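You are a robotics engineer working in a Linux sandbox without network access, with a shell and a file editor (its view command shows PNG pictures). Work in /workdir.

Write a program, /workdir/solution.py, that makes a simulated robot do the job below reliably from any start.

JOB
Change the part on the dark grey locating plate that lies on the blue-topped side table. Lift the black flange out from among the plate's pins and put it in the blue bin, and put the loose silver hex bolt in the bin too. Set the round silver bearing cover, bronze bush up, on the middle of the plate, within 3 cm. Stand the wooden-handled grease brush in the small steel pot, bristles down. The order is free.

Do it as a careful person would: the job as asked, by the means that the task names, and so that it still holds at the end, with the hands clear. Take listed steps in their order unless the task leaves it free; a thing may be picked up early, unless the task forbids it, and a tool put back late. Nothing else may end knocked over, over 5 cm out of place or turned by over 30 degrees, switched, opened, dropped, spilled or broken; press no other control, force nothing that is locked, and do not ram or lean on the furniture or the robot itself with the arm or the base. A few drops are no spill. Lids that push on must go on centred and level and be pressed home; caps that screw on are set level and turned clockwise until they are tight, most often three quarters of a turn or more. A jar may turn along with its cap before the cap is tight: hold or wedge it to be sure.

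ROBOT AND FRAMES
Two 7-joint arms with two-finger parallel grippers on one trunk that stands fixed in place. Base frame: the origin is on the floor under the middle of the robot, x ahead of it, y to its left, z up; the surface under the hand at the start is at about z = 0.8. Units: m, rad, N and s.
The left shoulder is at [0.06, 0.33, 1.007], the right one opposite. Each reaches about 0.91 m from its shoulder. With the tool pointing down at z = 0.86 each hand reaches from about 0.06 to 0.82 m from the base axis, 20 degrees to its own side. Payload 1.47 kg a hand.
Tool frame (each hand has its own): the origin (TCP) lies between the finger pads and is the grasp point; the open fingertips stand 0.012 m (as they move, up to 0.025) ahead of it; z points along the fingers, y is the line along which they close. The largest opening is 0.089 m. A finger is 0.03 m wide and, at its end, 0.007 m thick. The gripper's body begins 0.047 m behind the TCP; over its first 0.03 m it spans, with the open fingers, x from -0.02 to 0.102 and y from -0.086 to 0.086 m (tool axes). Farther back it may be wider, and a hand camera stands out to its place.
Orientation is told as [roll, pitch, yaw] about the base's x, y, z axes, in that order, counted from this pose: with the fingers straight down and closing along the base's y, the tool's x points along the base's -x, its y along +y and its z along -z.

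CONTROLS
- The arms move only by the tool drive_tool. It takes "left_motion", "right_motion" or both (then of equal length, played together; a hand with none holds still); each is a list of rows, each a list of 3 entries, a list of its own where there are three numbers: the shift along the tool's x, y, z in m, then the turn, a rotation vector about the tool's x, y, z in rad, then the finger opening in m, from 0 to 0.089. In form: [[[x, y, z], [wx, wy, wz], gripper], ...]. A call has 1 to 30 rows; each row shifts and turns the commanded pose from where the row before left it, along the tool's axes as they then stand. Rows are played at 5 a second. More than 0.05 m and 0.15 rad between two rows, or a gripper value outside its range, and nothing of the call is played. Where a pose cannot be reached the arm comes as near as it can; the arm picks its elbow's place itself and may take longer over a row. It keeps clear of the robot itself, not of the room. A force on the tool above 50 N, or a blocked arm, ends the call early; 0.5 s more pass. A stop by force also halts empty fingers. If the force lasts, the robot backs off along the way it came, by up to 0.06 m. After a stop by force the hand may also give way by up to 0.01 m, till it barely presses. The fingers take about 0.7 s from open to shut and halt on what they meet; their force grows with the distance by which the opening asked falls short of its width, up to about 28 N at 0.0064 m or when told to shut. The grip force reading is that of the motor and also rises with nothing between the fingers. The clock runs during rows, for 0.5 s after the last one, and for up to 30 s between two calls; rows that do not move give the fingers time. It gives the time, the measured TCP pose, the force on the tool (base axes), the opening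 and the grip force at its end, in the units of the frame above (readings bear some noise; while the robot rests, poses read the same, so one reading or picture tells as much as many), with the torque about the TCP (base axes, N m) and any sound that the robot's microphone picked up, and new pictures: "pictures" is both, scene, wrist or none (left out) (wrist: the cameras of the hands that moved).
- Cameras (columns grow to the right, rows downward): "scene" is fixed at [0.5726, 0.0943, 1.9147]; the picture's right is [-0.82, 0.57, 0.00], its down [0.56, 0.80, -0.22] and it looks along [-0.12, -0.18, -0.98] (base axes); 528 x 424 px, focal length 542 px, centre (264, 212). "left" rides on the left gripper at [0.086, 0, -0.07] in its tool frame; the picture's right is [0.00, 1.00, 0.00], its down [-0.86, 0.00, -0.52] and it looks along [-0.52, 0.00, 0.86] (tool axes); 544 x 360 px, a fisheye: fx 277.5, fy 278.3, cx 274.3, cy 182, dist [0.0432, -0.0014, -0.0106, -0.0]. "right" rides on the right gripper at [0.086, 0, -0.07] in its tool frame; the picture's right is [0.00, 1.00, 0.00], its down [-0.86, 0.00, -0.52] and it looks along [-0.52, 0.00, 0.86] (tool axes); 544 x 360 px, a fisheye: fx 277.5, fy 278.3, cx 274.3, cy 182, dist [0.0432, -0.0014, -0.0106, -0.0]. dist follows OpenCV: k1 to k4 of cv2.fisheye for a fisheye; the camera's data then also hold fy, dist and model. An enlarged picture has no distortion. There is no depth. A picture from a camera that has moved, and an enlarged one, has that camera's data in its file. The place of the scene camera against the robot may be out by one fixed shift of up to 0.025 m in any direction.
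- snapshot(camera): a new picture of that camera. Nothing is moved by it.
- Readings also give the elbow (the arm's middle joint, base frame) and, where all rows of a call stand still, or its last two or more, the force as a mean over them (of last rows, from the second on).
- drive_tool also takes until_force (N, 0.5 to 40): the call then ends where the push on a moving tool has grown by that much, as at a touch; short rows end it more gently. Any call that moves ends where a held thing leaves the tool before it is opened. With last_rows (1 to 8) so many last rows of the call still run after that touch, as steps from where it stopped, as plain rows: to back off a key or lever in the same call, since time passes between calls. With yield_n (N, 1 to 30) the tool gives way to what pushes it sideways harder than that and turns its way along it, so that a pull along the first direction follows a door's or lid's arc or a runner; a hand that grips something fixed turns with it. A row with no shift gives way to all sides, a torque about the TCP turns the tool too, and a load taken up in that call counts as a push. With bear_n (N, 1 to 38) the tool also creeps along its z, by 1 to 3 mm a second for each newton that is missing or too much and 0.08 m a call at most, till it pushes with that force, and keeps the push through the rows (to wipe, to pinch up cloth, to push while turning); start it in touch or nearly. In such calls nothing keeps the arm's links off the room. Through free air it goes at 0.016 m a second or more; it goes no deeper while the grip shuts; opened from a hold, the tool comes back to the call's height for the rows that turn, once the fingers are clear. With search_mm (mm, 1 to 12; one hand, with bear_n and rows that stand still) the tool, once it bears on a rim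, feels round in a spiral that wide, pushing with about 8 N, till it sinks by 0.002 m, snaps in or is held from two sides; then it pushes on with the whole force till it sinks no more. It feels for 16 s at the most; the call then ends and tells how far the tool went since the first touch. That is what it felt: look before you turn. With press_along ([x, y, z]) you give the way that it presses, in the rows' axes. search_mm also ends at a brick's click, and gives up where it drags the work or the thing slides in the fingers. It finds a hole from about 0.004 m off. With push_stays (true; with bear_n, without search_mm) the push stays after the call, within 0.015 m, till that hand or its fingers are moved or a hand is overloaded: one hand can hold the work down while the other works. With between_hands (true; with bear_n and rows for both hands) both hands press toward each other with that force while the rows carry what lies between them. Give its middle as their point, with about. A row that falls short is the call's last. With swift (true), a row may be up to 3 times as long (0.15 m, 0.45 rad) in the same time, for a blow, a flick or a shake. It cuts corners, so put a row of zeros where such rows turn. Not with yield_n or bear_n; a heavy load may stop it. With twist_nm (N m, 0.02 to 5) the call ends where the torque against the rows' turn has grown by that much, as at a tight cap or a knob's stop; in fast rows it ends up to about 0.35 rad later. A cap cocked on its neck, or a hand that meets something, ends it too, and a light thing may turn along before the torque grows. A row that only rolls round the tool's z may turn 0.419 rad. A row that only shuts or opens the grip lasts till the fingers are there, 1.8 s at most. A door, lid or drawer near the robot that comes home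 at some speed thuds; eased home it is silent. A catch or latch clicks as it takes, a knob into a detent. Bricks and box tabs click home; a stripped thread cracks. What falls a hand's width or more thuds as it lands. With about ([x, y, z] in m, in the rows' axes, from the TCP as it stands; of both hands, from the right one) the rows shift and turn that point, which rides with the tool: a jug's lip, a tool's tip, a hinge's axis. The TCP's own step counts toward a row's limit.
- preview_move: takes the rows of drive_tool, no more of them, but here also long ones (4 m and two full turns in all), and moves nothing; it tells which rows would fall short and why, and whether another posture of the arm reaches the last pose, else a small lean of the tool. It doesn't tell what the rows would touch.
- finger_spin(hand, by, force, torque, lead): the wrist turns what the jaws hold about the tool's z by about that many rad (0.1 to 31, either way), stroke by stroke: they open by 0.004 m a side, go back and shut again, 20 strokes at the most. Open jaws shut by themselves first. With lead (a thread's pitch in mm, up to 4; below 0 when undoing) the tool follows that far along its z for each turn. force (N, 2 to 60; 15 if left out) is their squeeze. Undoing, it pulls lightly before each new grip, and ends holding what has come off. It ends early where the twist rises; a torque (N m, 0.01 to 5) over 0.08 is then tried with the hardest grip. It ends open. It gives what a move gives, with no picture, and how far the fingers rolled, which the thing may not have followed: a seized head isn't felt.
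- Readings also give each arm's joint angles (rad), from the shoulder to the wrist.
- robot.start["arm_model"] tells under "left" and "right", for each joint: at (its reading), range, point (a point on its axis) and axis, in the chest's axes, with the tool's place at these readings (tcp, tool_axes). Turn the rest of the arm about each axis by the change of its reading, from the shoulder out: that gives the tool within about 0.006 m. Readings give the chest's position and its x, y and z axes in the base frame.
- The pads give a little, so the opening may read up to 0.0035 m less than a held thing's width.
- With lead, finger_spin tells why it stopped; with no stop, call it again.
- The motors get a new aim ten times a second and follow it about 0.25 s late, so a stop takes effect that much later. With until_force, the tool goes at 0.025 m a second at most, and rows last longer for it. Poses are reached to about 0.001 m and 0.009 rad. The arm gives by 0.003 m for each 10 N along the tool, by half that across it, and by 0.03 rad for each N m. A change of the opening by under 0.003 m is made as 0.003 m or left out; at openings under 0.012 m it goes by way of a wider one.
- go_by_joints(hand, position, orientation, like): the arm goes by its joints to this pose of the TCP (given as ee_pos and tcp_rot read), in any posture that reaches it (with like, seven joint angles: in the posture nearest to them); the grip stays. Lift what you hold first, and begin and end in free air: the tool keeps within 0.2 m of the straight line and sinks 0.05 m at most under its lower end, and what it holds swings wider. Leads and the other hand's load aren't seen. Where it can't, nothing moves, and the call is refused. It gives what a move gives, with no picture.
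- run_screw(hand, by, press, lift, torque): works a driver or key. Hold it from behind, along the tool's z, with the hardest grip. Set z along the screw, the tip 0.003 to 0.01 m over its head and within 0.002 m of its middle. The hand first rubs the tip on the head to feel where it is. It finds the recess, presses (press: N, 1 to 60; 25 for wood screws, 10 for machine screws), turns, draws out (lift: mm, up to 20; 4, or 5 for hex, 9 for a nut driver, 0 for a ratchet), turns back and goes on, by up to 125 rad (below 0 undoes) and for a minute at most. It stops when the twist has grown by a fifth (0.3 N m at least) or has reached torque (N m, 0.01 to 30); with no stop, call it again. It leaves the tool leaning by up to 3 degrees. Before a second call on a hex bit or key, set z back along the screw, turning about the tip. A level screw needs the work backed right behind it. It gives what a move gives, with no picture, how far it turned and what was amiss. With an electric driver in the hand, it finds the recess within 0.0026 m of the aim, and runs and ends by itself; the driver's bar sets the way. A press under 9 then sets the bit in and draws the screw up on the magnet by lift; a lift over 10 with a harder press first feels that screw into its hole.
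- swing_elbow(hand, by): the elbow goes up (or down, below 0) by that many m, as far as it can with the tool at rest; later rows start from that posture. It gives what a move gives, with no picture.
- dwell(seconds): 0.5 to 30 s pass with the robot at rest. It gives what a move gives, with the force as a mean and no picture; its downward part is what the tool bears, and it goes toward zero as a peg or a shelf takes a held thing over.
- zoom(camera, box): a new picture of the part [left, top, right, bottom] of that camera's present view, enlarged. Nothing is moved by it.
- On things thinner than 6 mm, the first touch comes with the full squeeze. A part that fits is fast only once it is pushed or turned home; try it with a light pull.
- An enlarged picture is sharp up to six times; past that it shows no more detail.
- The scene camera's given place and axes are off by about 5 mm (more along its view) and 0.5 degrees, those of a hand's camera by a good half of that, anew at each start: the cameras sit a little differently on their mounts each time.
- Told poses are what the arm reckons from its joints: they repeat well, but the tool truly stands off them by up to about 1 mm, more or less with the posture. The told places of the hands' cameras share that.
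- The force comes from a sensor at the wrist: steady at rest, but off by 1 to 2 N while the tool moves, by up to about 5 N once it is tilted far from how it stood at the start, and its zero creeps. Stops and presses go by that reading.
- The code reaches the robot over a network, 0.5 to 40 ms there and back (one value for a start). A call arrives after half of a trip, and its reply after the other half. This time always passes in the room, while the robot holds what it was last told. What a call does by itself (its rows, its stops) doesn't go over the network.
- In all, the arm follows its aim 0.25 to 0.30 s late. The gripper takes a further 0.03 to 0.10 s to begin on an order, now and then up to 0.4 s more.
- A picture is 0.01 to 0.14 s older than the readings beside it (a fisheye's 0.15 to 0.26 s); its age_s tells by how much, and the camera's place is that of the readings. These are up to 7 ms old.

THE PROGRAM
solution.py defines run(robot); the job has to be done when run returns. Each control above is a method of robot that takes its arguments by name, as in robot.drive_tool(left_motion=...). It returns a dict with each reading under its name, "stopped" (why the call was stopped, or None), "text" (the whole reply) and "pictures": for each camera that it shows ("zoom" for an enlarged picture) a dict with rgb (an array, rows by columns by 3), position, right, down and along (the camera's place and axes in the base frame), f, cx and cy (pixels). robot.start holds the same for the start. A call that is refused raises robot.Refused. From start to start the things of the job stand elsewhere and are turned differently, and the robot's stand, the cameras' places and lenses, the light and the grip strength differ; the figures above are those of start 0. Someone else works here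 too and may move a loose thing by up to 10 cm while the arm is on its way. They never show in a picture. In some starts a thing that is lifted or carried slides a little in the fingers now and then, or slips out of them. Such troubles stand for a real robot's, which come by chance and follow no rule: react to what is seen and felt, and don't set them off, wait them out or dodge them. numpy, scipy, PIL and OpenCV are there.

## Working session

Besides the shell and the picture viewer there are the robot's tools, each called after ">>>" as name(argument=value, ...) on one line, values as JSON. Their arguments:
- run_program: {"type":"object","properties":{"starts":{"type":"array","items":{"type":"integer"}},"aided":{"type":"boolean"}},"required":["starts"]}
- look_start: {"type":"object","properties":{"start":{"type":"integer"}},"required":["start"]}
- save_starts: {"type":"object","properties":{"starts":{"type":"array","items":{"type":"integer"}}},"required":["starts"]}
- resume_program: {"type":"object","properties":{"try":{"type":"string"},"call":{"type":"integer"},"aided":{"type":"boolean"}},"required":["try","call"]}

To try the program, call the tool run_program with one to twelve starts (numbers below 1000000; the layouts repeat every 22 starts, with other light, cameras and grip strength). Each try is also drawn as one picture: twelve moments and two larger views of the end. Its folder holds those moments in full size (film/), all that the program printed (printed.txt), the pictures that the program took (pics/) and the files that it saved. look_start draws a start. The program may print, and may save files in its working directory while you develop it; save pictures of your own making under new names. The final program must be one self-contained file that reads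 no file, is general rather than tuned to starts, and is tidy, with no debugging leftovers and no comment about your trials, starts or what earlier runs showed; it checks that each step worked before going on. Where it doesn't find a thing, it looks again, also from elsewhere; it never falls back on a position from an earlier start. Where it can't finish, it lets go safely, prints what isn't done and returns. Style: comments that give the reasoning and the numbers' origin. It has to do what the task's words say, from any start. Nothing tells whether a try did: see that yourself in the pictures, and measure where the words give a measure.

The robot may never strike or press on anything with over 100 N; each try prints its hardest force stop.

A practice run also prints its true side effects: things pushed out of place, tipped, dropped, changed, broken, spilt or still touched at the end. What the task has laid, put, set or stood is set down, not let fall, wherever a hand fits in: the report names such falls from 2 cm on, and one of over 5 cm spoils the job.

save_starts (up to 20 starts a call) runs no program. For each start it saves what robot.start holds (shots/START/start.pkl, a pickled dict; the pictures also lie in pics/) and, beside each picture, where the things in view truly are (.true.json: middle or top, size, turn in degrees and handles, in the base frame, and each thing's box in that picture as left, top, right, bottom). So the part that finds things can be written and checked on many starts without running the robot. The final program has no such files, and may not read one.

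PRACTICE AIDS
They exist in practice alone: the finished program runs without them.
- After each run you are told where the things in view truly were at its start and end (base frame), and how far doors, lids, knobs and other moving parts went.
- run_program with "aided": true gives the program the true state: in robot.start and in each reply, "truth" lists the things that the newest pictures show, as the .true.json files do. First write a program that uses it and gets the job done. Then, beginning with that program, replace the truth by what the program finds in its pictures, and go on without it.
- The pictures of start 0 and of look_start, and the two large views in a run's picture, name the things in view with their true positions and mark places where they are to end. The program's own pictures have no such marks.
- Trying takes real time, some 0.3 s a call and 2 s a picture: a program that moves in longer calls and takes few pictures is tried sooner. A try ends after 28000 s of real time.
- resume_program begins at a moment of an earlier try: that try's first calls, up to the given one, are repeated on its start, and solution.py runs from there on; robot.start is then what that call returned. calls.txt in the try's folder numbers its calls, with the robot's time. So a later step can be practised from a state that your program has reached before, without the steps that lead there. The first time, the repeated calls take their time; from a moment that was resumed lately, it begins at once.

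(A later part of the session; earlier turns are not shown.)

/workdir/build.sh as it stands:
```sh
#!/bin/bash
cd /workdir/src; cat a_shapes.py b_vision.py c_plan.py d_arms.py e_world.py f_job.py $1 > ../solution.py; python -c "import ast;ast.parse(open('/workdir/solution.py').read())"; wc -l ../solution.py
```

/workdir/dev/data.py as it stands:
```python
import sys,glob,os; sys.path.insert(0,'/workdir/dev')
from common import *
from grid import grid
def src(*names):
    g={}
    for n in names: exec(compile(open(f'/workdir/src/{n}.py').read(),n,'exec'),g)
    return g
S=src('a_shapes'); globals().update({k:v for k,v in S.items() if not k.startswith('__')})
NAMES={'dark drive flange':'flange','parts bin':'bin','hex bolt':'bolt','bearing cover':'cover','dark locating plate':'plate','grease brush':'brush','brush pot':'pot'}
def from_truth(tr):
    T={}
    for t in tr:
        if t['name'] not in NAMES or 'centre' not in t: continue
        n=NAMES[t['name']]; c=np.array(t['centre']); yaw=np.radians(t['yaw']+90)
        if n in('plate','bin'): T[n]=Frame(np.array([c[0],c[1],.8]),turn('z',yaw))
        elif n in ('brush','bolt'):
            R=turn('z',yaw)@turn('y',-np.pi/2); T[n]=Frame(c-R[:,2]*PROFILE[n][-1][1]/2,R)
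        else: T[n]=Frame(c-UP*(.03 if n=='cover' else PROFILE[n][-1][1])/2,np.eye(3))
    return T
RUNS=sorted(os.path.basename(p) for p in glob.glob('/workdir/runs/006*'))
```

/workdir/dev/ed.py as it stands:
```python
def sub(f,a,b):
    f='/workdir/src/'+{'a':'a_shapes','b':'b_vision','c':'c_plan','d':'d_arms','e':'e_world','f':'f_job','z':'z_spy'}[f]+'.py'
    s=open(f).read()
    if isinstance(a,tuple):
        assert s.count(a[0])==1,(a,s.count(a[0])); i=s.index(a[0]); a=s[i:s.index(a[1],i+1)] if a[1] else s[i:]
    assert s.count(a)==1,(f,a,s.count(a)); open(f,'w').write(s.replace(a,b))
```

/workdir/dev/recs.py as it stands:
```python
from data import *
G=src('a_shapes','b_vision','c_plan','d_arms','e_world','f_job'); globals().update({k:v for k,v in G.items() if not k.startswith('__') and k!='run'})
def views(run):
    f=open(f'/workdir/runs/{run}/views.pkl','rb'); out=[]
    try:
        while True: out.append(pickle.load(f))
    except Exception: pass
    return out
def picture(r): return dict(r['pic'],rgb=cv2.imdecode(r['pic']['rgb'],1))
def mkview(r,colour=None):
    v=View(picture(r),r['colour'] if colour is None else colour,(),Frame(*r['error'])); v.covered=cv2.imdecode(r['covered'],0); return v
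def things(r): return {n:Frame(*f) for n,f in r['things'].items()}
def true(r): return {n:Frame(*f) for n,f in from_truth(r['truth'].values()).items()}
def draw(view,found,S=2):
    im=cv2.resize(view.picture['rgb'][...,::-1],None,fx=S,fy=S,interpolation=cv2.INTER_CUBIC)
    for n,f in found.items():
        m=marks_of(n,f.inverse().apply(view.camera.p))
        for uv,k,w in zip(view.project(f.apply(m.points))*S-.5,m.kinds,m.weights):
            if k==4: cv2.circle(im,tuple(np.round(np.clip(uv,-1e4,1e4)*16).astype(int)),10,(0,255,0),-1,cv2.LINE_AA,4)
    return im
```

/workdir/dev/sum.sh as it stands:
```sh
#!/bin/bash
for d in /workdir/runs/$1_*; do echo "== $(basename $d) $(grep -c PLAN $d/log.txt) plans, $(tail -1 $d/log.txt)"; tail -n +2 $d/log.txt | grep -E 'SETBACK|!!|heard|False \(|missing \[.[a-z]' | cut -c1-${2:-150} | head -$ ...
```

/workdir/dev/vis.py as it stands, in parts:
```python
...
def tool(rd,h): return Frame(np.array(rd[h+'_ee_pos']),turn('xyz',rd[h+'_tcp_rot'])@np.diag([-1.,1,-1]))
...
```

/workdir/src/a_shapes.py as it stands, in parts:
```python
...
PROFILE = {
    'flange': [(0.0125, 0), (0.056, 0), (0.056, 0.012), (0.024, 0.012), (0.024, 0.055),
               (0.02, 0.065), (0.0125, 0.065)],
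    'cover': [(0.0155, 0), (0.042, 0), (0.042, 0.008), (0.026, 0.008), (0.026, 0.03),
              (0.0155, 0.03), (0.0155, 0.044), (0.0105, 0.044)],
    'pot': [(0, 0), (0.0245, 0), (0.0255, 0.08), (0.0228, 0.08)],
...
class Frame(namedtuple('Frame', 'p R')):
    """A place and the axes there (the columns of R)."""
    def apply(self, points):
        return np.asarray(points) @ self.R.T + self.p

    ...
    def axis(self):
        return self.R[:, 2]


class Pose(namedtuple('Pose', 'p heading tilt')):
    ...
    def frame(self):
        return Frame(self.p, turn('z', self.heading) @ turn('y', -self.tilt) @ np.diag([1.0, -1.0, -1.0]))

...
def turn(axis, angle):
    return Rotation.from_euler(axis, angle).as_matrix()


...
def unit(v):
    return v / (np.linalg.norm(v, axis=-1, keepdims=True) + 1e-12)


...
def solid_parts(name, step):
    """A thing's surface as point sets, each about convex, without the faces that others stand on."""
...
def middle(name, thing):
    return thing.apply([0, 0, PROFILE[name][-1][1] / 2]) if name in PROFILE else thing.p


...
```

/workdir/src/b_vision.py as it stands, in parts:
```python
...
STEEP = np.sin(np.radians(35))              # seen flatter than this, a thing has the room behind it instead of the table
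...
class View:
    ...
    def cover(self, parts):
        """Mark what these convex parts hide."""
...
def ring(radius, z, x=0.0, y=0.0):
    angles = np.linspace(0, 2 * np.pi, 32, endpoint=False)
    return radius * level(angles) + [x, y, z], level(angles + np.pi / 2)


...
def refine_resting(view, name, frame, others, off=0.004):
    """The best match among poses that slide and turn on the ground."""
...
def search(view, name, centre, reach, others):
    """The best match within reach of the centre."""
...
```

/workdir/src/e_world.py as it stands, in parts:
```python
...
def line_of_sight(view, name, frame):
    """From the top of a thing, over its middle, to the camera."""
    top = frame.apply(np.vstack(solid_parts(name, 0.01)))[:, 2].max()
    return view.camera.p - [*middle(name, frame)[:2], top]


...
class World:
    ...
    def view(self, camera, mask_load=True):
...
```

```bash
cd /workdir; dev/sum.sh 012 170 10; grep -E 'PLAN|SETB|DONE|stop .*left the' runs/012_start70/log.txt runs/012_start77/log.txt runs/012_start79/log.txt runs/012_start84/log.txt -h | cut -c1-220
```

```text
== 012_start53 5 plans, 167 296.1 END cpu 54
156 279.6   follow flange False (360, 544, 3)
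158 282.8 look left pot pla 1 bin 0 fla 75!! cov 1 pot 1 bol 3 *bru 2 [0.034 0.    0.034] 0.0194
== 012_start67 5 plans, 171 303.6 END cpu 55
124 221.5   follow bolt False (360, 544, 3)
160 287.4 look left pot pla 2 bin 1 fla 104!! cov 1 pot 1 bol 1 *bru 1 [0.034 0.001 0.033] 0.0191
162 290.7   follow flange False (360, 544, 3)
162 290.7 look left pot pla 2 bin 1 fla 104!! cov 1 pot 1 bol 1 *bru 1 [0.034 0.001 0.033] 0.0191
== 012_start70 8 plans, 220 385.9 END cpu 76
 53 110.1 SETBACK in transfer stopped in row 7 (left hand): the held thing left the tool; the commanded pose is now the measured one
103 190.6 SETBACK in transfer stopped in row 8 (left hand): the held thing left the tool; the commanded pose is now the measured one
120 224.3 SETBACK in transfer stopped in row 8 (left hand): the held thing left the tool; the commanded pose is now the measured one
== 012_start72 5 plans, 161 267.8 END cpu 51
 23  51.5   follow flange False (360, 544, 3)
 27  51.5 SETBACK in transfer the flange is not where it was
== 012_start76 5 plans, 164 287.9 END cpu 54
142 245.0   follow bolt False (360, 544, 3)
149 258.9   follow bolt False (360, 544, 3)
== 012_start77 7 plans, 202 353.2 END cpu 68
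 59 120.3   follow brush False (360, 544, 3)
 87 161.1 SETBACK in transfer stopped in row 9 (left hand): the held thing left the tool; the commanded pose is now the measured one
138 241.9 SETBACK in transfer stopped in row 7 (right hand): the held thing left the tool; the commanded pose is now the measured one
== 012_start78 5 plans, 164 291.9 END cpu 54
== 012_start79 6 plans, 190 337.9 END cpu 60
 92 171.0 heard thud
 92 171.0 SETBACK in transfer stopped in row 7 (left hand): the held thing left the tool; the commanded pose is now the measured one
182 324.0 look left pot pla 2 bin 0 fla 1 cov 52!! pot 1 bol 2 *bru 1 [0.023 0.    0.045] 0.0191
== 012_start82 5 plans, 169 291.4 END cpu 53
== 012_start84 6 plans, 203 341.2 END cpu 61
== 012_start85 5 plans, 147 263.2 END cpu 48
== 012_start86 6 plans, 197 342.2 END cpu 61
 92 170.2   follow brush False (360, 544, 3)
187 328.6 look left pot pla 1 bin 1 fla 1 cov 52!! pot 0 bol 2 *bru 2 [0.019 0.    0.029] 0.0201
 19  36.7 PLAN flange staged right room 20 h0 t27 [ 0.778 -0.051  0.856] -> right room 20 h30 t27 [ 0.478 -0.066  0.842]
 37  80.5 DONE flange
 45  88.1 PLAN flange  left room 20 h-40 t8 [ 0.486 -0.068  0.854] -> left room 8 h-30 t8 [0.511 0.224 0.857]
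 53 110.1 stop stopped in row 7 (left hand): the held thing left the tool; the commanded pose is now the  [([0.4869, -0.067, 0.9841], [0.3, 0.2, -0.2], 0.0)]
 53 110.1 SETBACK in transfer stopped in row 7 (left hand): the held thing left the tool; the commanded pose is now the measured one
 61 118.0 PLAN flange  left room 20 h50 t8 [ 0.505 -0.058  0.854] -> left room 8 h-30 t8 [0.511 0.225 0.857]
 87 159.0 DONE flange
 95 165.6 PLAN bolt  left room 20 h351 t0 [ 0.371 -0.007  0.826] -> left room 10 h0 t0 [0.596 0.255 0.83 ]
103 190.6 stop stopped in row 8 (left hand): the held thing left the tool; the commanded pose is now the  [([0.4641, -0.0412, 0.893], [-0.2, 0.2, -0.2], 0.0)]
103 190.6 SETBACK in transfer stopped in row 8 (left hand): the held thing left the tool; the commanded pose is now the measured one
112 200.5 PLAN bolt  left room 20 h338 t0 [ 0.454 -0.035  0.826] -> left room 10 h0 t0 [0.597 0.255 0.83 ]
120 224.3 stop stopped in row 8 (left hand): the held thing left the tool; the commanded pose is now the  [([0.4635, -0.0539, 0.9494], [0.0, 0.1, 0.0], 0.0)]
120 224.3 SETBACK in transfer stopped in row 8 (left hand): the held thing left the tool; the commanded pose is now the measured one
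129 233.5 PLAN bolt  left room 20 h324 t0 [ 0.443 -0.055  0.826] -> left room 10 h40 t0 [0.598 0.252 0.83 ]
155 276.8 DONE bolt
163 283.7 PLAN cover  right room 20 h20 t35 [ 0.58  -0.15   0.838] -> right room 14 h50 t35 [ 0.78  -0.049  0.852]
181 321.9 DONE cover
189 330.4 PLAN brush  left room 20 h360 t20 [ 0.331 -0.156  0.83 ] -> left room 14 h60 t-70 [0.586 0.01  0.916]
212 376.5 DONE brush
 19  36.8 PLAN flange staged right room 20 h0 t27 [ 0.775 -0.051  0.856] -> right room 20 h30 t27 [ 0.523 -0.081  0.842]
 37  78.8 DONE flange
 45  86.7 PLAN flange  left room 20 h-40 t8 [ 0.53  -0.085  0.854] -> left room 8 h0 t8 [0.532 0.138 0.857]
 71 130.0 DONE flange
 79 136.6 PLAN bolt  left room 20 h353 t0 [ 0.371 -0.009  0.826] -> left room 10 h-30 t0 [0.449 0.22  0.83 ]
 87 161.1 stop stopped in row 9 (left hand): the held thing left the tool; the commanded pose is now the  [([0.4651, -0.0409, 0.9007], [0.0, 0.2, 0.0], 0.0)]
 87 161.1 SETBACK in transfer stopped in row 9 (left hand): the held thing left the tool; the commanded pose is now the measured one
 96 170.8 PLAN bolt  left room 20 h3 t0 [ 0.459 -0.034  0.826] -> left room 10 h-30 t0 [0.449 0.22  0.83 ]
122 213.9 DONE bolt
130 220.6 PLAN cover  right room 20 h70 t42 [ 0.404 -0.237  0.838] -> right room 14 h50 t42 [ 0.779 -0.05   0.852]
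138 241.9 stop stopped in row 7 (right hand): the held thing left the tool; the commanded pose is now the [([0.4191, -0.224, 0.9558], [0.7, 0.3, -1.7], 0.0)]
138 241.9 SETBACK in transfer stopped in row 7 (right hand): the held thing left the tool; the commanded pose is now the measured one
147 250.0 PLAN cover  right room 20 h70 t42 [ 0.422 -0.222  0.838] -> right room 14 h50 t42 [ 0.779 -0.05   0.852]
165 289.8 DONE cover
173 298.7 PLAN brush  left room 20 h1 t20 [ 0.315 -0.155  0.83 ] -> left room 20 h80 t-70 [ 0.608 -0.177  0.931]
196 343.6 DONE brush
 19  36.9 PLAN flange staged right room 20 h0 t27 [ 0.78  -0.05   0.856] -> right room 20 h60 t27 [ 0.569 -0.097  0.842]
 37  78.8 DONE flange
 45  88.6 PLAN flange  right room 20 h20 t8 [ 0.577 -0.093  0.854] -> right room 8 h40 t8 [0.448 0.176 0.857]
 71 130.9 DONE flange
 80 140.9 PLAN bolt  left room 20 h171 t0 [ 0.37  -0.004  0.826] -> left room 10 h-20 t0 [0.546 0.162 0.83 ]
 92 171.0 stop stopped in row 7 (left hand): the held thing left the tool; the commanded pose is now the  [([0.4685, -0.0556, 0.9723], [-0.4, 0.2, 0.1], 0.0)]
 92 171.0 SETBACK in transfer stopped in row 7 (left hand): the held thing left the tool; the commanded pose is now the measured one
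100 179.9 PLAN bolt  right room 20 h128 t-10 [ 0.394 -0.01   0.829] -> right room 8 h150 t-10 [0.521 0.159 0.833]
126 221.9 DONE bolt
135 232.1 PLAN cover  right room 20 h10 t35 [ 0.542 -0.219  0.838] -> right room 14 h50 t35 [ 0.781 -0.05   0.852]
153 272.3 DONE cover
161 281.8 PLAN brush  left room 20 h359 t40 [ 0.312 -0.153  0.83 ] -> left room 20 h-130 t-50 [ 0.47  -0.032  0.934]
184 328.3 DONE brush
 19  36.8 PLAN flange staged right room 14 h50 t42 [0.775 0.001 0.856] -> right room 20 h40 t42 [0.492 0.068 0.842]
 37  80.6 DONE flange
 45  90.3 PLAN flange  left room 20 h-40 t8 [0.499 0.066 0.854] -> left room 8 h-50 t8 [0.465 0.239 0.857]
 72 132.8 DONE flange
 80 138.7 PLAN bolt  left room 20 h352 t0 [0.37  0.043 0.826] -> left room 10 h10 t0 [0.349 0.251 0.83 ]
106 182.0 DONE bolt
114 188.3 PLAN cover  right room 20 h20 t42 [ 0.544 -0.154  0.838] -> right room 14 h50 t42 [0.78  0.003 0.852]
141 227.2 DONE cover
149 241.4 PLAN cover  right room 20 h40 t42 [0.449 0.039 0.838] -> right room 14 h50 t42 [0.78  0.003 0.852]
167 281.6 DONE cover
175 290.5 PLAN brush  left room 20 h359 t40 [ 0.313 -0.105  0.83 ] -> left room 20 h70 t-50 [ 0.57  -0.004  0.934]
197 333.9 DONE brush
```

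View /workdir/runs/012_start70/film.png

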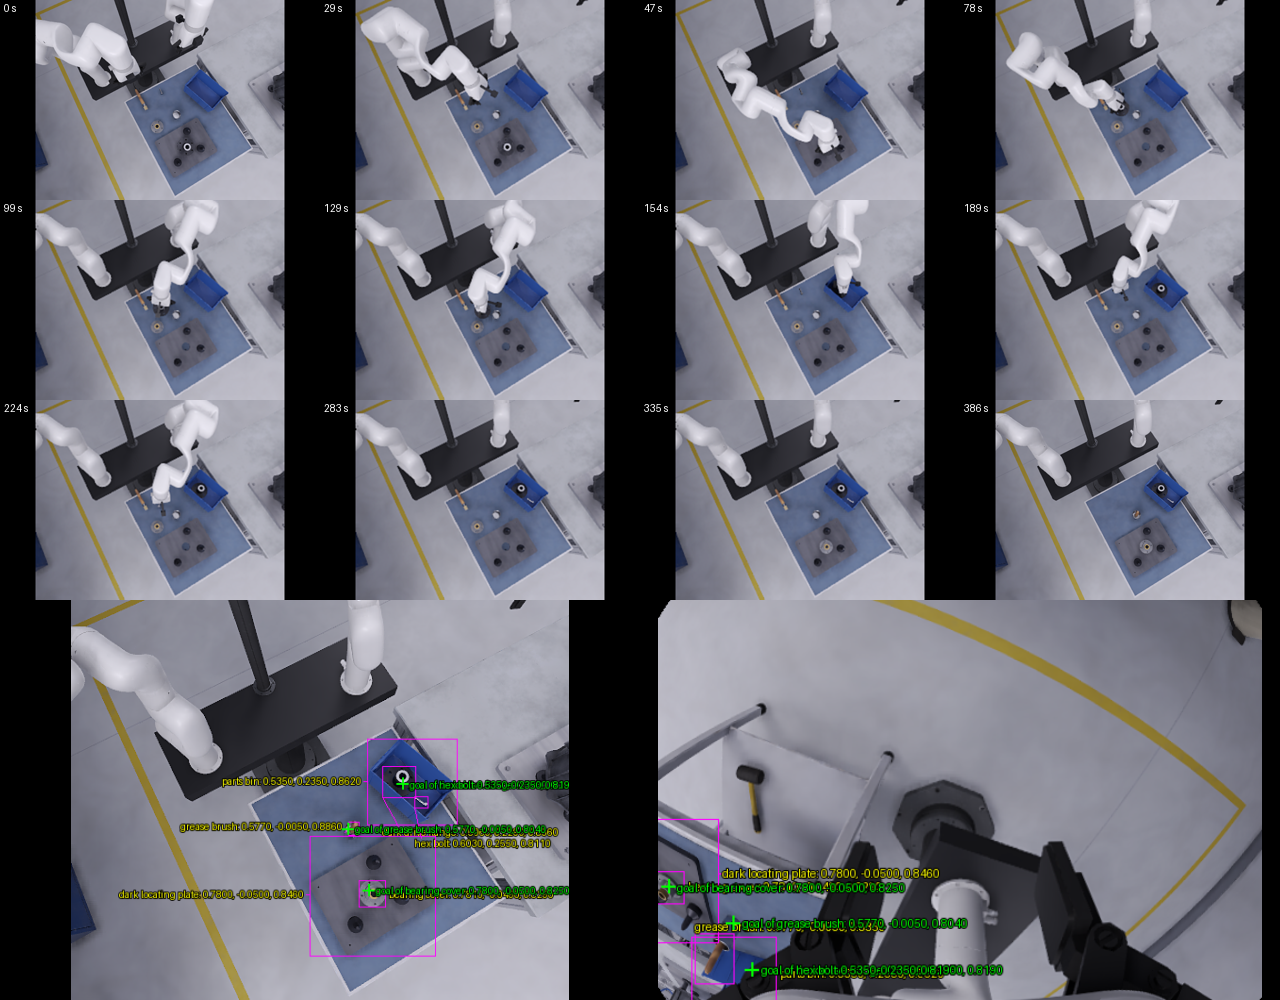

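```bash
cd /workdir; sed -n '/^114 /,/^149 /p' runs/012_start84/log.txt | cut -c1-190; cd dev; cat > t_b4.py <<'E'
from recs import *
ims=[]
for run,n,name in (('012_start53',158,'flange'),('012_start67',160,'flange'),('012_start79',182,'cover'),('012_start86',187,'cover')):
  for r in views(run):
    if r['n']!=n or r['cam']=='scene': continue
    v=mkview(r); T=things(r); o={k:f for k,f in T.items() if k!=name}
    rd=r['readings']; h=r['cam']; tool=Frame(np.array(rd[h+'_ee_pos']),turn('xyz',rd[h+'_tcp_rot'])@np.diag([-1.,1,-1])); held=tool@Frame(*r['load'][2])
    v.cover([held.apply(p) for p in solid_parts('brush',.01)])
    m=refine_resting(v,name,T[name],o); s=search(v,name,middle(name,T[name]),.14,o)
    for x in (m,s): print(run,'fit %.2f seen %.2f'%(x.fit,x.seen),x.frame.p.round(3),x.frame.axis.round(2),unit(line_of_sight(v,name,x.frame))[2].round(2))
    ims.append(cv2.resize(draw(v,{name:s.frame if s.fit>m.fit+.04 else m.frame},2),None,fx=.65,fy=.65,interpolation=cv2.INTER_AREA))
cv2.imwrite('../view/g.png',np.vstack([np.hstack(ims[:2]),np.hstack(ims[2:])]))
E
python t_b4.py
```

```text
114 188.3 PLAN cover  right room 20 h20 t42 [ 0.544 -0.154  0.838] -> right room 14 h50 t42 [0.78  0.003 0.852]
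116 197.6 look right cover pla 3 bin 0 fla 1 cov 2 pot 2 bru 0 bol 6
118 202.3 look right cover pla 3 bin 0 fla 1 cov 2 pot 2 bru 0 bol 6
120 205.7 look right cover pla 3 bin 0 fla 1 cov 2 pot 2 bru 0 bol 6
123 210.8 look right None pla 3 bin 0 fla 1 pot 1 bru 0 bol 6 *cov 2 [-0.009 -0.001  0.01 ] 0.0516
124 210.8 preview right hand would fall short: row 8, 9, 10, 11 (row 8: joint 7 at its end (1 is at the shoulder); short by 0.007 m and 0.017 rad; another posture of th
125 210.8 preview right hand would fall short: row 8, 9, 10, 11 (row 8: joint 7 at its end (1 is at the shoulder); short by 0.018 m and 0.035 rad; another posture of th
126 210.8 preview right hand would fall short: row 7, 8, 9, 10, 11 (row 7: joint 7 at its end (1 is at the shoulder); short by 0.018 m and 0.052 rad; another posture of
127 210.8 preview right hand would fall short: row 8, 9, 10, 11 (row 8: the arm is stretched; short by 0.011 m and 0.0 rad; another posture of the arm reaches the last 
128 210.8 preview right hand would fall short: row 8, 9, 10, 11 (row 8: joint 7 at its end (1 is at the shoulder); short by 0.033 m and 0.087 rad; another posture of th
129 210.8 preview right hand would fall short: row 8, 9, 10, 11 (row 8: the arm is stretched; short by 0.006 m and 0.0 rad; another posture of the arm reaches the last 
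130 210.8 preview right hand would fall short: row 8, 9, 10, 11 (row 8: the arm is stretched; short by 0.004 m and 0.0 rad; another posture of the arm reaches the last 
131 210.8 preview right hand would fall short: row 8, 9, 10, 11 (row 8: the arm is stretched; short by 0.032 m and 0.052 rad; another posture of the arm reaches the las
131 210.8   put False None
132 210.8 look right None pla 3 bin 0 fla 1 pot 1 bru 0 bol 6 *cov 2 [-0.009 -0.001  0.011] 0.0516
133 210.8   put True right room 20 h40 t42 [0.45  0.039 0.836]
135 213.7 look right None pla 3 bin 0 fla 1 pot 2 bru 0 bol 6 *cov 2 [-0.009 -0.001  0.01 ] 0.0516
137 220.2 look right None pla 3 bin 0 fla 1 pot 2 bru 0 bol 6 *cov 2 [-0.009 -0.001  0.01 ] 0.0516
138 223.1 stop stopped in row 10 (right hand): the force on the tool changed by as much as was asked; the [([0.4504, 0.0389, 0.838], [-0.3, 0.4, -3.3], 0.0516)]
139 223.1 look right None pla 3 bin 0 fla 1 pot 2 bru 0 bol 6 *cov 1 [-0.009 -0.001  0.011] 0.0516
141 227.2 DONE cover
148 241.4 survey pla 3 bin 0 fla 1 cov 3 pot 2 bru 0 bol 6 missing [] []
149 241.4 PLAN cover  right room 20 h40 t42 [0.449 0.039 0.838] -> right room 14 h50 t42 [0.78  0.003 0.852]
012_start53 fit 0.52 seen 0.70 [0.49  0.114 0.805] [0.02 0.04 1.  ] 0.0
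012_start53 fit 0.21 seen 0.62 [0.498 0.127 0.805] [0.02 0.04 1.  ] 0.0
012_start67 fit 0.50 seen 0.70 [0.517 0.146 0.809] [0.03 0.11 0.99] 0.06
012_start67 fit 0.43 seen 0.84 [0.62  0.225 0.807] [-0.01  0.07  1.  ] 0.05
012_start79 fit 0.64 seen 0.90 [ 0.729 -0.058  0.819] [0.12 0.04 0.99] 0.12
012_start79 fit 0.59 seen 0.90 [ 0.752 -0.053  0.814] [0. 0. 1.] 0.14
012_start86 fit 0.68 seen 0.89 [ 0.731 -0.061  0.815] [ 0.01 -0.02  1.  ] -0.01
012_start86 fit 0.61 seen 0.89 [ 0.702 -0.069  0.814] [-0.   -0.01  1.  ] -0.01
```

View /workdir/view/g.png

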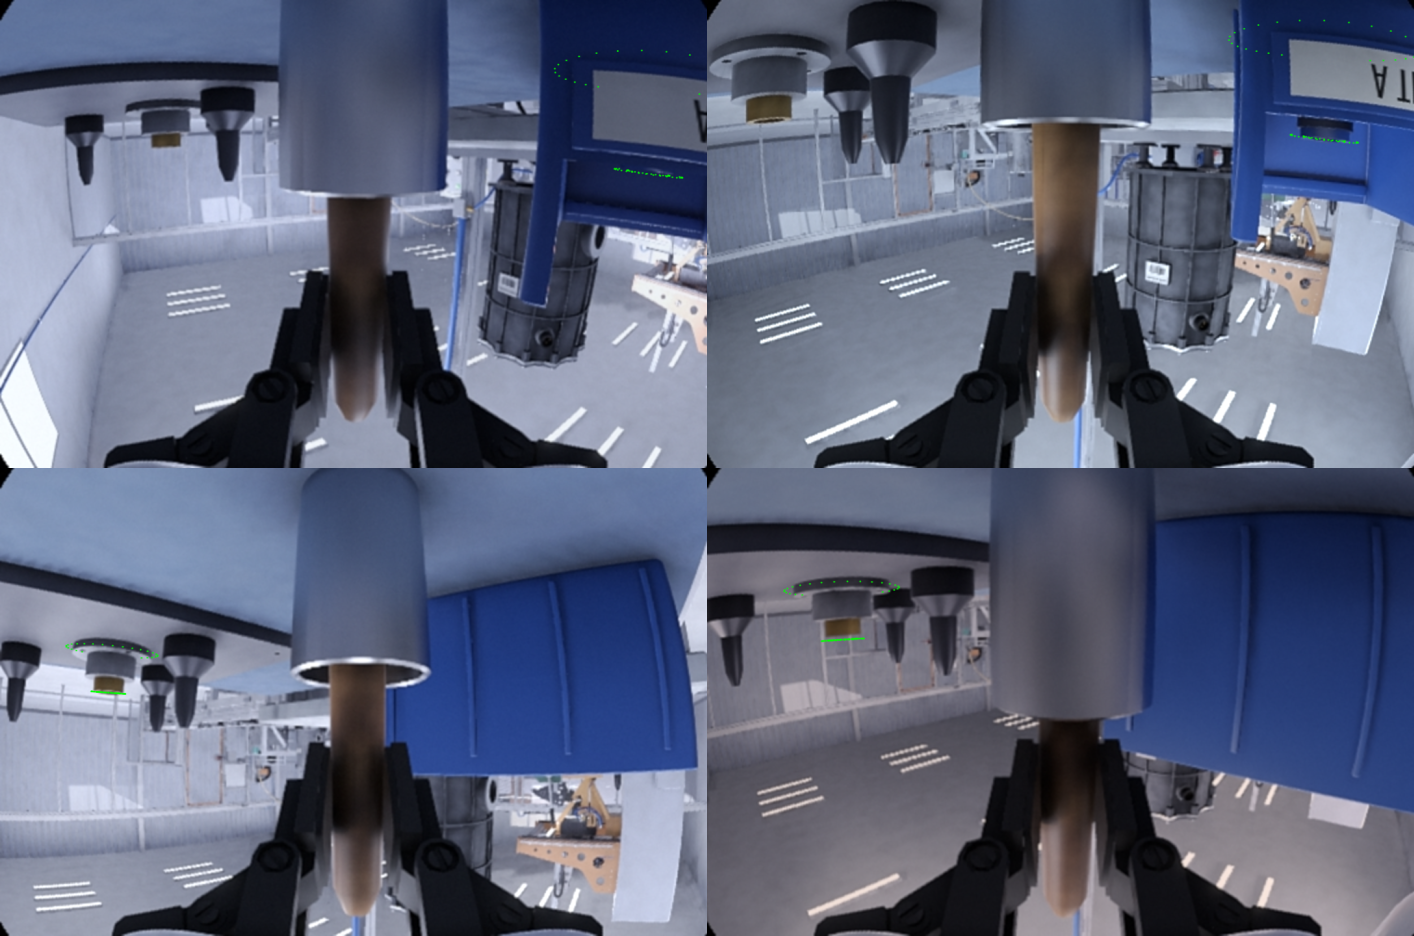

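```bash
cd /workdir/dev; python - <<'E'
from ed import sub
sub('b',"""    if name not in ('flange', 'cover') or match.seen < 0.7:
        return match
""","""    sight = unit(view.camera.p - middle(name, frame))
    if name not in ('flange', 'cover') or match.seen < 0.7 or sight[2] < STEEP:
        return match
""")
sub('b',"""    rim, sight = leaning.frame.apply(ring(*PROFILE[name][1])[0]), view.camera.p - middle(name, leaning.frame)
""","""    rim = leaning.frame.apply(ring(*PROFILE[name][1])[0])
""")
E
cd ..; ./build.sh z_spy.py
```

```text
1501 ../solution.py
```

>>> run_program(starts=[110,111,112,113,114,115,116,117,118,119,120,121], aided=true)

```text
start 110: the program ran to its end; ended at 378 s after 202 calls; force stops 0; side effects: none; picture: runs/013_start110/film.png
truly, at the start (base frame, m): dark drive flange middle [0.73, -0.05, 0.846], turned -90.0 degrees; parts bin middle [0.401, 0.117, 0.862], turned -94.0 degrees; hex bolt middle [0.326, -0.007, 0.807], turned -90.0 degrees; bearing cover middle [0.494, -0.15, 0.815], turned 99.0 degrees; dark locating plate middle [0.73, -0.05, 0.846], turned -90.0 degrees; grease brush middle [0.31, -0.155, 0.811], turned -90.0 degrees; brush pot top [0.289, -0.085, 0.804], turned 129.0 degrees; brush pot middle [0.289, -0.085, 0.84], turned 129.0 degrees; bronze bush of cover one middle [0.494, -0.15, 0.834], slid to 0.0 (shut 0.0, open 0.014)
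truly, at the end (base frame, m): dark drive flange middle [0.422, 0.118, 0.836], turned -25.0 degrees; parts bin middle [0.401, 0.117, 0.862], turned -94.0 degrees; hex bolt middle [0.325, 0.122, 0.811], turned -91.0 degrees; bearing cover middle [0.731, -0.052, 0.829], turned 88.0 degrees; dark locating plate middle [0.73, -0.05, 0.846], turned -90.0 degrees; grease brush middle [0.288, -0.086, 0.886], turned -79.0 degrees; brush pot top [0.289, -0.085, 0.804], turned 129.0 degrees
truly, parts that move: bronze bush of cover one slides from 0 (shut) to 14 (open) mm: 0 at the start, 0 to 0 on the way, 0 at the end
Setback: stopped in row 10 (right hand): the held thing left the tool
Setback: stopped in row 6 (left hand): the held thing left the tool

start 111: the program ran to its end; ended at 395 s after 219 calls; force stops 0; side effects: none; picture: runs/013_start111/film.png
truly, at the start (base frame, m): dark drive flange middle [0.78, -0.05, 0.846], turned -90.0 degrees; parts bin middle [0.511, 0.217, 0.862], turned -14.0 degrees; hex bolt middle [0.376, -0.007, 0.807], turned -90.0 degrees; bearing cover middle [0.542, -0.203, 0.815], turned 16.0 degrees; dark locating plate middle [0.78, -0.05, 0.846], turned -90.0 degrees; grease brush middle [0.36, -0.155, 0.811], turned -90.0 degrees; brush pot top [0.591, 0.014, 0.804], turned 152.0 degrees; bronze bush of cover one middle [0.542, -0.203, 0.834], slid to 0.0 (shut 0.0, open 0.014); brush pot middle [0.591, 0.014, 0.84], turned 152.0 degrees
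truly, at the end (base frame, m): dark drive flange middle [0.518, 0.247, 0.836], turned 13.0 degrees; parts bin middle [0.511, 0.217, 0.862], turned -14.0 degrees; hex bolt middle [0.496, 0.149, 0.811], turned 178.0 degrees; bearing cover middle [0.78, -0.051, 0.829], turned 2.0 degrees; dark locating plate middle [0.78, -0.05, 0.846], turned -90.0 degrees; grease brush middle [0.59, 0.011, 0.886], turned 109.0 degrees; brush pot top [0.591, 0.014, 0.804], turned 152.0 degrees
truly, parts that move: bronze bush of cover one slides from 0 (shut) to 14 (open) mm: 0 at the start, 0 to 0 on the way, 0 at the end
Setback: stopped in row 7 (right hand): the held thing left the tool
Setback: the cover is not where it was
Setback: stopped in row 10 (left hand): the held thing left the tool

start 112: the program ran to its end; ended at 362 s after 198 calls; force stops 0; side effects: none; picture: runs/013_start112/film.png
truly, at the start (base frame, m): dark drive flange middle [0.78, -0.1, 0.846], turned -90.0 degrees; parts bin middle [0.481, 0.119, 0.862], turned 98.0 degrees; hex bolt middle [0.376, -0.057, 0.807], turned -90.0 degrees; bearing cover middle [0.574, -0.046, 0.815], turned 179.0 degrees; dark locating plate middle [0.78, -0.1, 0.846], turned -90.0 degrees; grease brush middle [0.36, -0.205, 0.811], turned -90.0 degrees; brush pot top [0.51, -0.135, 0.804], turned -6.0 degrees; brush pot middle [0.51, -0.135, 0.84], turned -6.0 degrees
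truly, at the end (base frame, m): dark drive flange middle [0.508, 0.121, 0.836], turned -89.0 degrees; parts bin middle [0.481, 0.119, 0.862], turned 98.0 degrees; hex bolt middle [0.413, 0.118, 0.811], turned 98.0 degrees; bearing cover middle [0.778, -0.1, 0.829], turned 25.0 degrees; dark locating plate middle [0.78, -0.1, 0.846], turned -90.0 degrees; grease brush middle [0.509, -0.136, 0.886], turned -30.0 degrees; brush pot top [0.51, -0.135, 0.804], turned -6.0 degrees
truly, parts that move: bronze bush of cover one slides from 0 (shut) to 14 (open) mm: 0 at the start, 0 to 0 on the way, 0 at the end
Setback: stopped in row 6 (right hand): the held thing left the tool

start 113: the program ran to its end; ended at 306 s after 169 calls; force stops 0; side effects: none; picture: runs/013_start113/film.png
truly, at the start (base frame, m): dark drive flange middle [0.78, -0.05, 0.846], turned -90.0 degrees; parts bin middle [0.45, 0.208, 0.862], turned 153.0 degrees; hex bolt middle [0.376, -0.007, 0.807], turned -90.0 degrees; bearing cover middle [0.585, -0.181, 0.815], turned -57.0 degrees; dark locating plate middle [0.78, -0.05, 0.846], turned -90.0 degrees; grease brush middle [0.36, -0.155, 0.811], turned -90.0 degrees; brush pot top [0.541, -0.055, 0.804], turned 85.0 degrees; brush pot middle [0.541, -0.055, 0.84], turned 85.0 degrees; bronze bush of cover one middle [0.585, -0.181, 0.834], slid to 0.0 (shut 0.0, open 0.014)
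truly, at the end (base frame, m): dark drive flange middle [0.445, 0.184, 0.836], turned 5.0 degrees; parts bin middle [0.45, 0.208, 0.862], turned 153.0 degrees; hex bolt middle [0.483, 0.277, 0.811], turned -42.0 degrees; bearing cover middle [0.781, -0.05, 0.829], turned -26.0 degrees; dark locating plate middle [0.78, -0.05, 0.846], turned -90.0 degrees; grease brush middle [0.543, -0.055, 0.886], turned -38.0 degrees; brush pot top [0.541, -0.055, 0.804], turned 85.0 degrees
truly, parts that move: bronze bush of cover one slides from 0 (shut) to 14 (open) mm: 0 at the start, 0 to 0 on the way, 0 at the end

start 114: the program ran to its end; ended at 303 s after 168 calls; force stops 0; side effects: none; picture: runs/013_start114/film.png
truly, at the start (base frame, m): dark drive flange middle [0.78, -0.05, 0.846], turned -90.0 degrees; parts bin middle [0.535, 0.235, 0.862], turned 107.0 degrees; hex bolt middle [0.376, -0.007, 0.807], turned -90.0 degrees; bearing cover middle [0.579, -0.149, 0.815], turned -46.0 degrees; dark locating plate middle [0.78, -0.05, 0.846], turned -90.0 degrees; grease brush middle [0.36, -0.155, 0.811], turned -90.0 degrees; brush pot top [0.577, -0.005, 0.804], turned -145.0 degrees; bronze bush of cover one middle [0.579, -0.149, 0.834], slid to 0.0 (shut 0.0, open 0.014); brush pot middle [0.577, -0.005, 0.84], turned -145.0 degrees
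truly, at the end (base frame, m): dark drive flange middle [0.506, 0.226, 0.836], turned -96.0 degrees; parts bin middle [0.535, 0.235, 0.862], turned 107.0 degrees; hex bolt middle [0.609, 0.257, 0.811], turned -82.0 degrees; bearing cover middle [0.781, -0.05, 0.829], turned -26.0 degrees; dark locating plate middle [0.78, -0.05, 0.846], turned -90.0 degrees; grease brush middle [0.577, -0.006, 0.886], turned 139.0 degrees; brush pot top [0.577, -0.005, 0.804], turned -145.0 degrees
truly, parts that move: bronze bush of cover one slides from 0 (shut) to 14 (open) mm: 0 at the start, 0 to 0 on the way, 0 at the end

start 115: the program ran to its end; ended at 258 s after 144 calls; force stops 0; side effects: none; picture: runs/013_start115/film.png
truly, at the start (base frame, m): dark drive flange middle [0.73, -0.1, 0.846], turned -90.0 degrees; parts bin middle [0.37, 0.117, 0.862], turned -49.0 degrees; hex bolt middle [0.326, -0.057, 0.807], turned -90.0 degrees; bearing cover middle [0.478, -0.271, 0.815], turned 113.0 degrees; dark locating plate middle [0.73, -0.1, 0.846], turned -90.0 degrees; grease brush middle [0.31, -0.205, 0.811], turned -90.0 degrees; brush pot top [0.534, -0.132, 0.804], turned -141.0 degrees; bronze bush of cover one middle [0.478, -0.271, 0.834], slid to 0.0 (shut 0.0, open 0.014); brush pot middle [0.534, -0.132, 0.84], turned -141.0 degrees
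truly, at the end (base frame, m): dark drive flange middle [0.393, 0.138, 0.836], turned -15.0 degrees; parts bin middle [0.37, 0.117, 0.862], turned -49.0 degrees; hex bolt middle [0.319, 0.07, 0.811], turned -52.0 degrees; bearing cover middle [0.731, -0.1, 0.829], turned 113.0 degrees; dark locating plate middle [0.73, -0.1, 0.846], turned -90.0 degrees; grease brush middle [0.535, -0.133, 0.886], turned -32.0 degrees; brush pot top [0.534, -0.132, 0.804], turned -141.0 degrees
truly, parts that move: bronze bush of cover one slides from 0 (shut) to 14 (open) mm: 0 at the start, 0 to 0 on the way, 0 at the end

start 116: the program ran to its end; ended at 257 s after 145 calls; force stops 0; side effects: none; picture: runs/013_start116/film.png
truly, at the start (base frame, m): dark drive flange middle [0.73, -0.1, 0.846], turned -90.0 degrees; parts bin middle [0.473, 0.211, 0.862], turned 95.0 degrees; hex bolt middle [0.326, -0.057, 0.807], turned -90.0 degrees; bearing cover middle [0.483, -0.172, 0.815], turned -148.0 degrees; dark locating plate middle [0.73, -0.1, 0.846], turned -90.0 degrees; grease brush middle [0.31, -0.205, 0.811], turned -90.0 degrees; brush pot top [0.508, -0.053, 0.804], turned -19.0 degrees; bronze bush of cover one middle [0.483, -0.172, 0.834], slid to 0.0 (shut 0.0, open 0.014)
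truly, at the end (base frame, m): dark drive flange middle [0.434, 0.206, 0.836], turned -55.0 degrees; parts bin middle [0.473, 0.211, 0.862], turned 95.0 degrees; hex bolt middle [0.541, 0.22, 0.811], turned -82.0 degrees; bearing cover middle [0.731, -0.102, 0.829], turned -145.0 degrees; dark locating plate middle [0.73, -0.1, 0.846], turned -90.0 degrees; grease brush middle [0.507, -0.053, 0.886], turned 129.0 degrees; brush pot top [0.508, -0.053, 0.804], turned -19.0 degrees
truly, parts that move: bronze bush of cover one slides from 0 (shut) to 14 (open) mm: 0 at the start, 0 to 0 on the way, 0 at the end

start 117: the program ran to its end; ended at 257 s after 144 calls; force stops 0; side effects: none; picture: runs/013_start117/film.png
truly, at the start (base frame, m): dark drive flange middle [0.73, -0.1, 0.846], turned -90.0 degrees; parts bin middle [0.452, 0.16, 0.862], turned -34.0 degrees; hex bolt middle [0.326, -0.057, 0.807], turned -90.0 degrees; bearing cover middle [0.506, -0.226, 0.815], turned 87.0 degrees; dark locating plate middle [0.73, -0.1, 0.846], turned -90.0 degrees; grease brush middle [0.31, -0.205, 0.811], turned -90.0 degrees; brush pot top [0.464, -0.099, 0.804], turned 111.0 degrees; brush pot middle [0.464, -0.099, 0.84], turned 111.0 degrees; bronze bush of cover one middle [0.506, -0.226, 0.834], slid to 0.0 (shut 0.0, open 0.014)
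truly, at the end (base frame, m): dark drive flange middle [0.464, 0.18, 0.836], turned -97.0 degrees; parts bin middle [0.452, 0.16, 0.862], turned -34.0 degrees; hex bolt middle [0.409, 0.1, 0.811], turned -32.0 degrees; bearing cover middle [0.73, -0.1, 0.829], turned 95.0 degrees; dark locating plate middle [0.73, -0.1, 0.846], turned -90.0 degrees; grease brush middle [0.465, -0.099, 0.886], turned -40.0 degrees; brush pot top [0.464, -0.099, 0.804], turned 111.0 degrees
truly, parts that move: bronze bush of cover one slides from 0 (shut) to 14 (open) mm: 0 at the start, 0 to 0 on the way, 0 at the end

start 118: the program ran to its end; ended at 309 s after 176 calls; force stops 0; side effects: none; picture: runs/013_start118/film.png
truly, at the start (base frame, m): dark drive flange middle [0.78, -0.05, 0.846], turned -90.0 degrees; parts bin middle [0.488, 0.222, 0.862], turned 108.0 degrees; hex bolt middle [0.376, -0.007, 0.807], turned -90.0 degrees; bearing cover middle [0.572, -0.213, 0.815], turned 104.0 degrees; dark locating plate middle [0.78, -0.05, 0.846], turned -90.0 degrees; grease brush middle [0.36, -0.155, 0.811], turned -90.0 degrees; brush pot top [0.567, -0.033, 0.804], turned -143.0 degrees; brush pot middle [0.567, -0.033, 0.84], turned -143.0 degrees
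truly, at the end (base frame, m): dark drive flange middle [0.466, 0.21, 0.836], turned -125.0 degrees; parts bin middle [0.488, 0.222, 0.862], turned 108.0 degrees; hex bolt middle [0.559, 0.247, 0.811], turned -82.0 degrees; bearing cover middle [0.781, -0.05, 0.829], turned 104.0 degrees; dark locating plate middle [0.78, -0.05, 0.846], turned -90.0 degrees; grease brush middle [0.565, -0.034, 0.886], turned 130.0 degrees; brush pot top [0.567, -0.033, 0.804], turned -143.0 degrees
truly, parts that move: bronze bush of cover one slides from 0 (shut) to 14 (open) mm: 0 at the start, 0 to 0 on the way, 0 at the end
Setback: the flange is not where it was
Setback: stopped in row 8 (right hand): the held thing left the tool

start 119: the program ran to its end; ended at 319 s after 177 calls; force stops 0; side effects: none; picture: runs/013_start119/film.png
truly, at the start (base frame, m): dark drive flange middle [0.83, -0.1, 0.846], turned -90.0 degrees; parts bin middle [0.49, 0.154, 0.862], turned -25.0 degrees; hex bolt middle [0.426, -0.057, 0.807], turned -90.0 degrees; bearing cover middle [0.613, -0.26, 0.815], turned 12.0 degrees; dark locating plate middle [0.83, -0.1, 0.846], turned -90.0 degrees; grease brush middle [0.41, -0.205, 0.811], turned -90.0 degrees; brush pot top [0.53, -0.042, 0.804], turned 139.0 degrees; brush pot middle [0.53, -0.042, 0.84], turned 139.0 degrees; bronze bush of cover one middle [0.613, -0.26, 0.834], slid to 0.0 (shut 0.0, open 0.014)
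truly, at the end (base frame, m): dark drive flange middle [0.508, 0.179, 0.836], turned -114.0 degrees; parts bin middle [0.49, 0.154, 0.862], turned -25.0 degrees; hex bolt middle [0.461, 0.094, 0.811], turned 156.0 degrees; bearing cover middle [0.832, -0.1, 0.829], turned 52.0 degrees; dark locating plate middle [0.83, -0.1, 0.846], turned -90.0 degrees; grease brush middle [0.529, -0.044, 0.886], turned 138.0 degrees; brush pot top [0.53, -0.042, 0.804], turned 139.0 degrees
truly, parts that move: bronze bush of cover one slides from 0 (shut) to 14 (open) mm: 0 at the start, 0 to 0 on the way, 0 at the end

start 120: the program ran to its end; ended at 335 s after 181 calls; force stops 0; side effects: none; picture: runs/013_start120/film.png
truly, at the start (base frame, m): dark drive flange middle [0.78, -0.05, 0.846], turned -90.0 degrees; parts bin middle [0.504, 0.163, 0.862], turned 161.0 degrees; hex bolt middle [0.376, -0.007, 0.807], turned -90.0 degrees; bearing cover middle [0.589, -0.158, 0.815], turned 110.0 degrees; dark locating plate middle [0.78, -0.05, 0.846], turned -90.0 degrees; grease brush middle [0.36, -0.155, 0.811], turned -90.0 degrees; brush pot top [0.665, 0.155, 0.804], turned -88.0 degrees; bronze bush of cover one middle [0.589, -0.158, 0.834], slid to 0.0 (shut 0.0, open 0.014); brush pot middle [0.665, 0.155, 0.84], turned -88.0 degrees
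truly, at the end (base frame, m): dark drive flange middle [0.493, 0.135, 0.836], turned -115.0 degrees; parts bin middle [0.504, 0.163, 0.862], turned 161.0 degrees; hex bolt middle [0.532, 0.235, 0.811], turned -32.0 degrees; bearing cover middle [0.781, -0.048, 0.829], turned 151.0 degrees; dark locating plate middle [0.78, -0.05, 0.846], turned -90.0 degrees; grease brush middle [0.665, 0.155, 0.886], turned 148.0 degrees; brush pot top [0.665, 0.155, 0.804], turned -89.0 degrees
truly, parts that move: bronze bush of cover one slides from 0 (shut) to 14 (open) mm: 0 at the start, 0 to 0 on the way, 0 at the end
Setback: stopped in row 6 (right hand): the held thing left the tool

start 121: the program ran to its end; ended at 432 s after 226 calls; force stops 0; side effects: none; picture: runs/013_start121/film.png
truly, at the start (base frame, m): dark drive flange middle [0.78, -0.05, 0.846], turned -90.0 degrees; parts bin middle [0.5, 0.167, 0.862], turned -138.0 degrees; hex bolt middle [0.376, -0.007, 0.807], turned -90.0 degrees; bearing cover middle [0.403, -0.234, 0.815], turned 103.0 degrees; dark locating plate middle [0.78, -0.05, 0.846], turned -90.0 degrees; grease brush middle [0.36, -0.155, 0.811], turned -90.0 degrees; brush pot top [0.606, -0.195, 0.804], turned 30.0 degrees; bronze bush of cover one middle [0.403, -0.234, 0.834], slid to 0.0 (shut 0.0, open 0.014); brush pot middle [0.606, -0.195, 0.84], turned 30.0 degrees
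truly, at the end (base frame, m): dark drive flange middle [0.513, 0.152, 0.836], turned 35.0 degrees; parts bin middle [0.5, 0.167, 0.862], turned -138.0 degrees; hex bolt middle [0.453, 0.204, 0.811], turned -80.0 degrees; bearing cover middle [0.78, -0.051, 0.829], turned 88.0 degrees; dark locating plate middle [0.78, -0.05, 0.846], turned -90.0 degrees; grease brush middle [0.606, -0.195, 0.886], turned 78.0 degrees; brush pot top [0.606, -0.195, 0.804], turned 30.0 degrees
truly, parts that move: bronze bush of cover one slides from 0 (shut) to 14 (open) mm: 0 at the start, 0 to 0 on the way, 0 at the end
Setback: stopped in row 7 (right hand): the held thing left the tool
Setback: stopped in row 4 (right hand): the held thing left the tool
Setback: stopped in row 13 (left hand): the held thing left the tool
Setback: stopped in row 7 (left hand): the held thing left the tool
Setback: stopped in row 5 (right hand): the held thing left the tool
```

```bash
cd /workdir; dev/sum.sh 013 170 10 | grep -v 'False ('
```

```text
== 013_start110 8 plans, 202 378.0 END cpu 95
 88 179.2 heard thud
 88 179.2 SETBACK in transfer stopped in row 10 (right hand): the held thing left the tool; the commanded pose is now the measured one
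104 213.0 SETBACK in transfer stopped in row 6 (left hand): the held thing left the tool; the commanded pose is now the measured one
== 013_start111 8 plans, 219 395.0 END cpu 95
121 220.2 SETBACK in transfer stopped in row 7 (right hand): the held thing left the tool; the commanded pose is now the measured one
138 244.6 SETBACK in transfer the cover is not where it was
181 329.1 SETBACK in transfer stopped in row 10 (left hand): the held thing left the tool; the commanded pose is now the measured one
== 013_start112 7 plans, 198 361.4 END cpu 79
 18  38.8 survey pla 2 bin 9/179deg!! fla 1 cov 2 pot 3 bru 4 bol 5 missing [] []
 21  50.3 look right flange pla 4 bin 9/179deg!! fla 3 cov 2 pot 3 bru 4 bol 5
 23  54.4 look right flange pla 3 bin 9/179deg!! fla 3 cov 2 pot 3 bru 4 bol 5
 25  57.9 look right flange pla 2 bin 9/179deg!! fla 2 cov 2 pot 3 bru 4 bol 5
 28  63.4 look right None pla 2 bin 9/179deg!! cov 2 pot 3 bru 4 bol 5 *fla 2 [-0.003 -0.001  0.008] 0.0468
 31  66.9 look right None pla 2 bin 9/179deg!! cov 2 pot 3 bru 4 bol 5 *fla 2 [-0.003 -0.001  0.008] 0.0468
 33  73.1 look right None pla 2 bin 9/179deg!! cov 2 pot 3 bru 4 bol 5 *fla 2 [-0.003 -0.001  0.009] 0.0468
 35  76.6 look right None pla 2 bin 9/179deg!! cov 2 pot 3 bru 4 bol 5 *fla 2 [-0.003 -0.001  0.009] 0.0468
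 45  91.4 survey pla 2 bin 10/179deg!! fla 2 cov 3 pot 3 bru 4 bol 5 missing [] []
 48 103.1 look left flange pla 2 bin 10/179deg!! fla 1 cov 2 pot 3 bru 4 bol 5
== 013_start113 5 plans, 169 305.7 END cpu 68
== 013_start114 5 plans, 168 302.6 END cpu 69
== 013_start115 4 plans, 144 257.6 END cpu 60
 63 122.1 look left None pla 2 bin 2 fla 3 cov 1 pot 1 bru 1 *bol 8!! [ 0.006 -0.     0.02 ] 0.0099
 66 126.0 look left bin pla 2 bin 2 fla 3 cov 1 pot 1 bru 1 *bol 8!! [ 0.006 -0.     0.02 ] 0.0099
 72 132.7 look left bin pla 2 bin 2 fla 3 cov 1 pot 1 bru 1 *bol 9!! [ 0.006 -0.     0.02 ] 0.0099
 78 136.6 look left bin pla 2 bin 2 fla 3 cov 1 pot 1 bru 1 *bol 9!! [ 0.006 -0.     0.02 ] 0.0099
== 013_start116 4 plans, 145 256.7 END cpu 59
== 013_start117 4 plans, 144 256.8 END cpu 60
== 013_start118 6 plans, 176 308.9 END cpu 76
 27  54.1 SETBACK in transfer the flange is not where it was
 43  86.8 SETBACK in transfer stopped in row 8 (right hand): the held thing left the tool; the commanded pose is now the measured one
== 013_start119 6 plans, 177 319.1 END cpu 73
== 013_start120 6 plans, 181 335.0 END cpu 77
121 218.8 SETBACK in transfer stopped in row 6 (right hand): the held thing left the tool; the commanded pose is now the measured one
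== 013_start121 10 plans, 226 431.6 END cpu 104
 33  70.1 SETBACK in transfer stopped in row 7 (right hand): the held thing left the tool; the commanded pose is now the measured one
 54 107.1 SETBACK in transfer stopped in row 4 (right hand): the held thing left the tool; the commanded pose is now the measured one
129 253.3 heard thud
129 253.3 SETBACK in transfer stopped in row 13 (left hand): the held thing left the tool; the commanded pose is now the measured one
172 336.4 SETBACK in transfer stopped in row 7 (left hand): the held thing left the tool; the commanded pose is now the measured one
189 370.4 SETBACK in transfer stopped in row 5 (right hand): the held thing left the tool; the commanded pose is now the measured one
```

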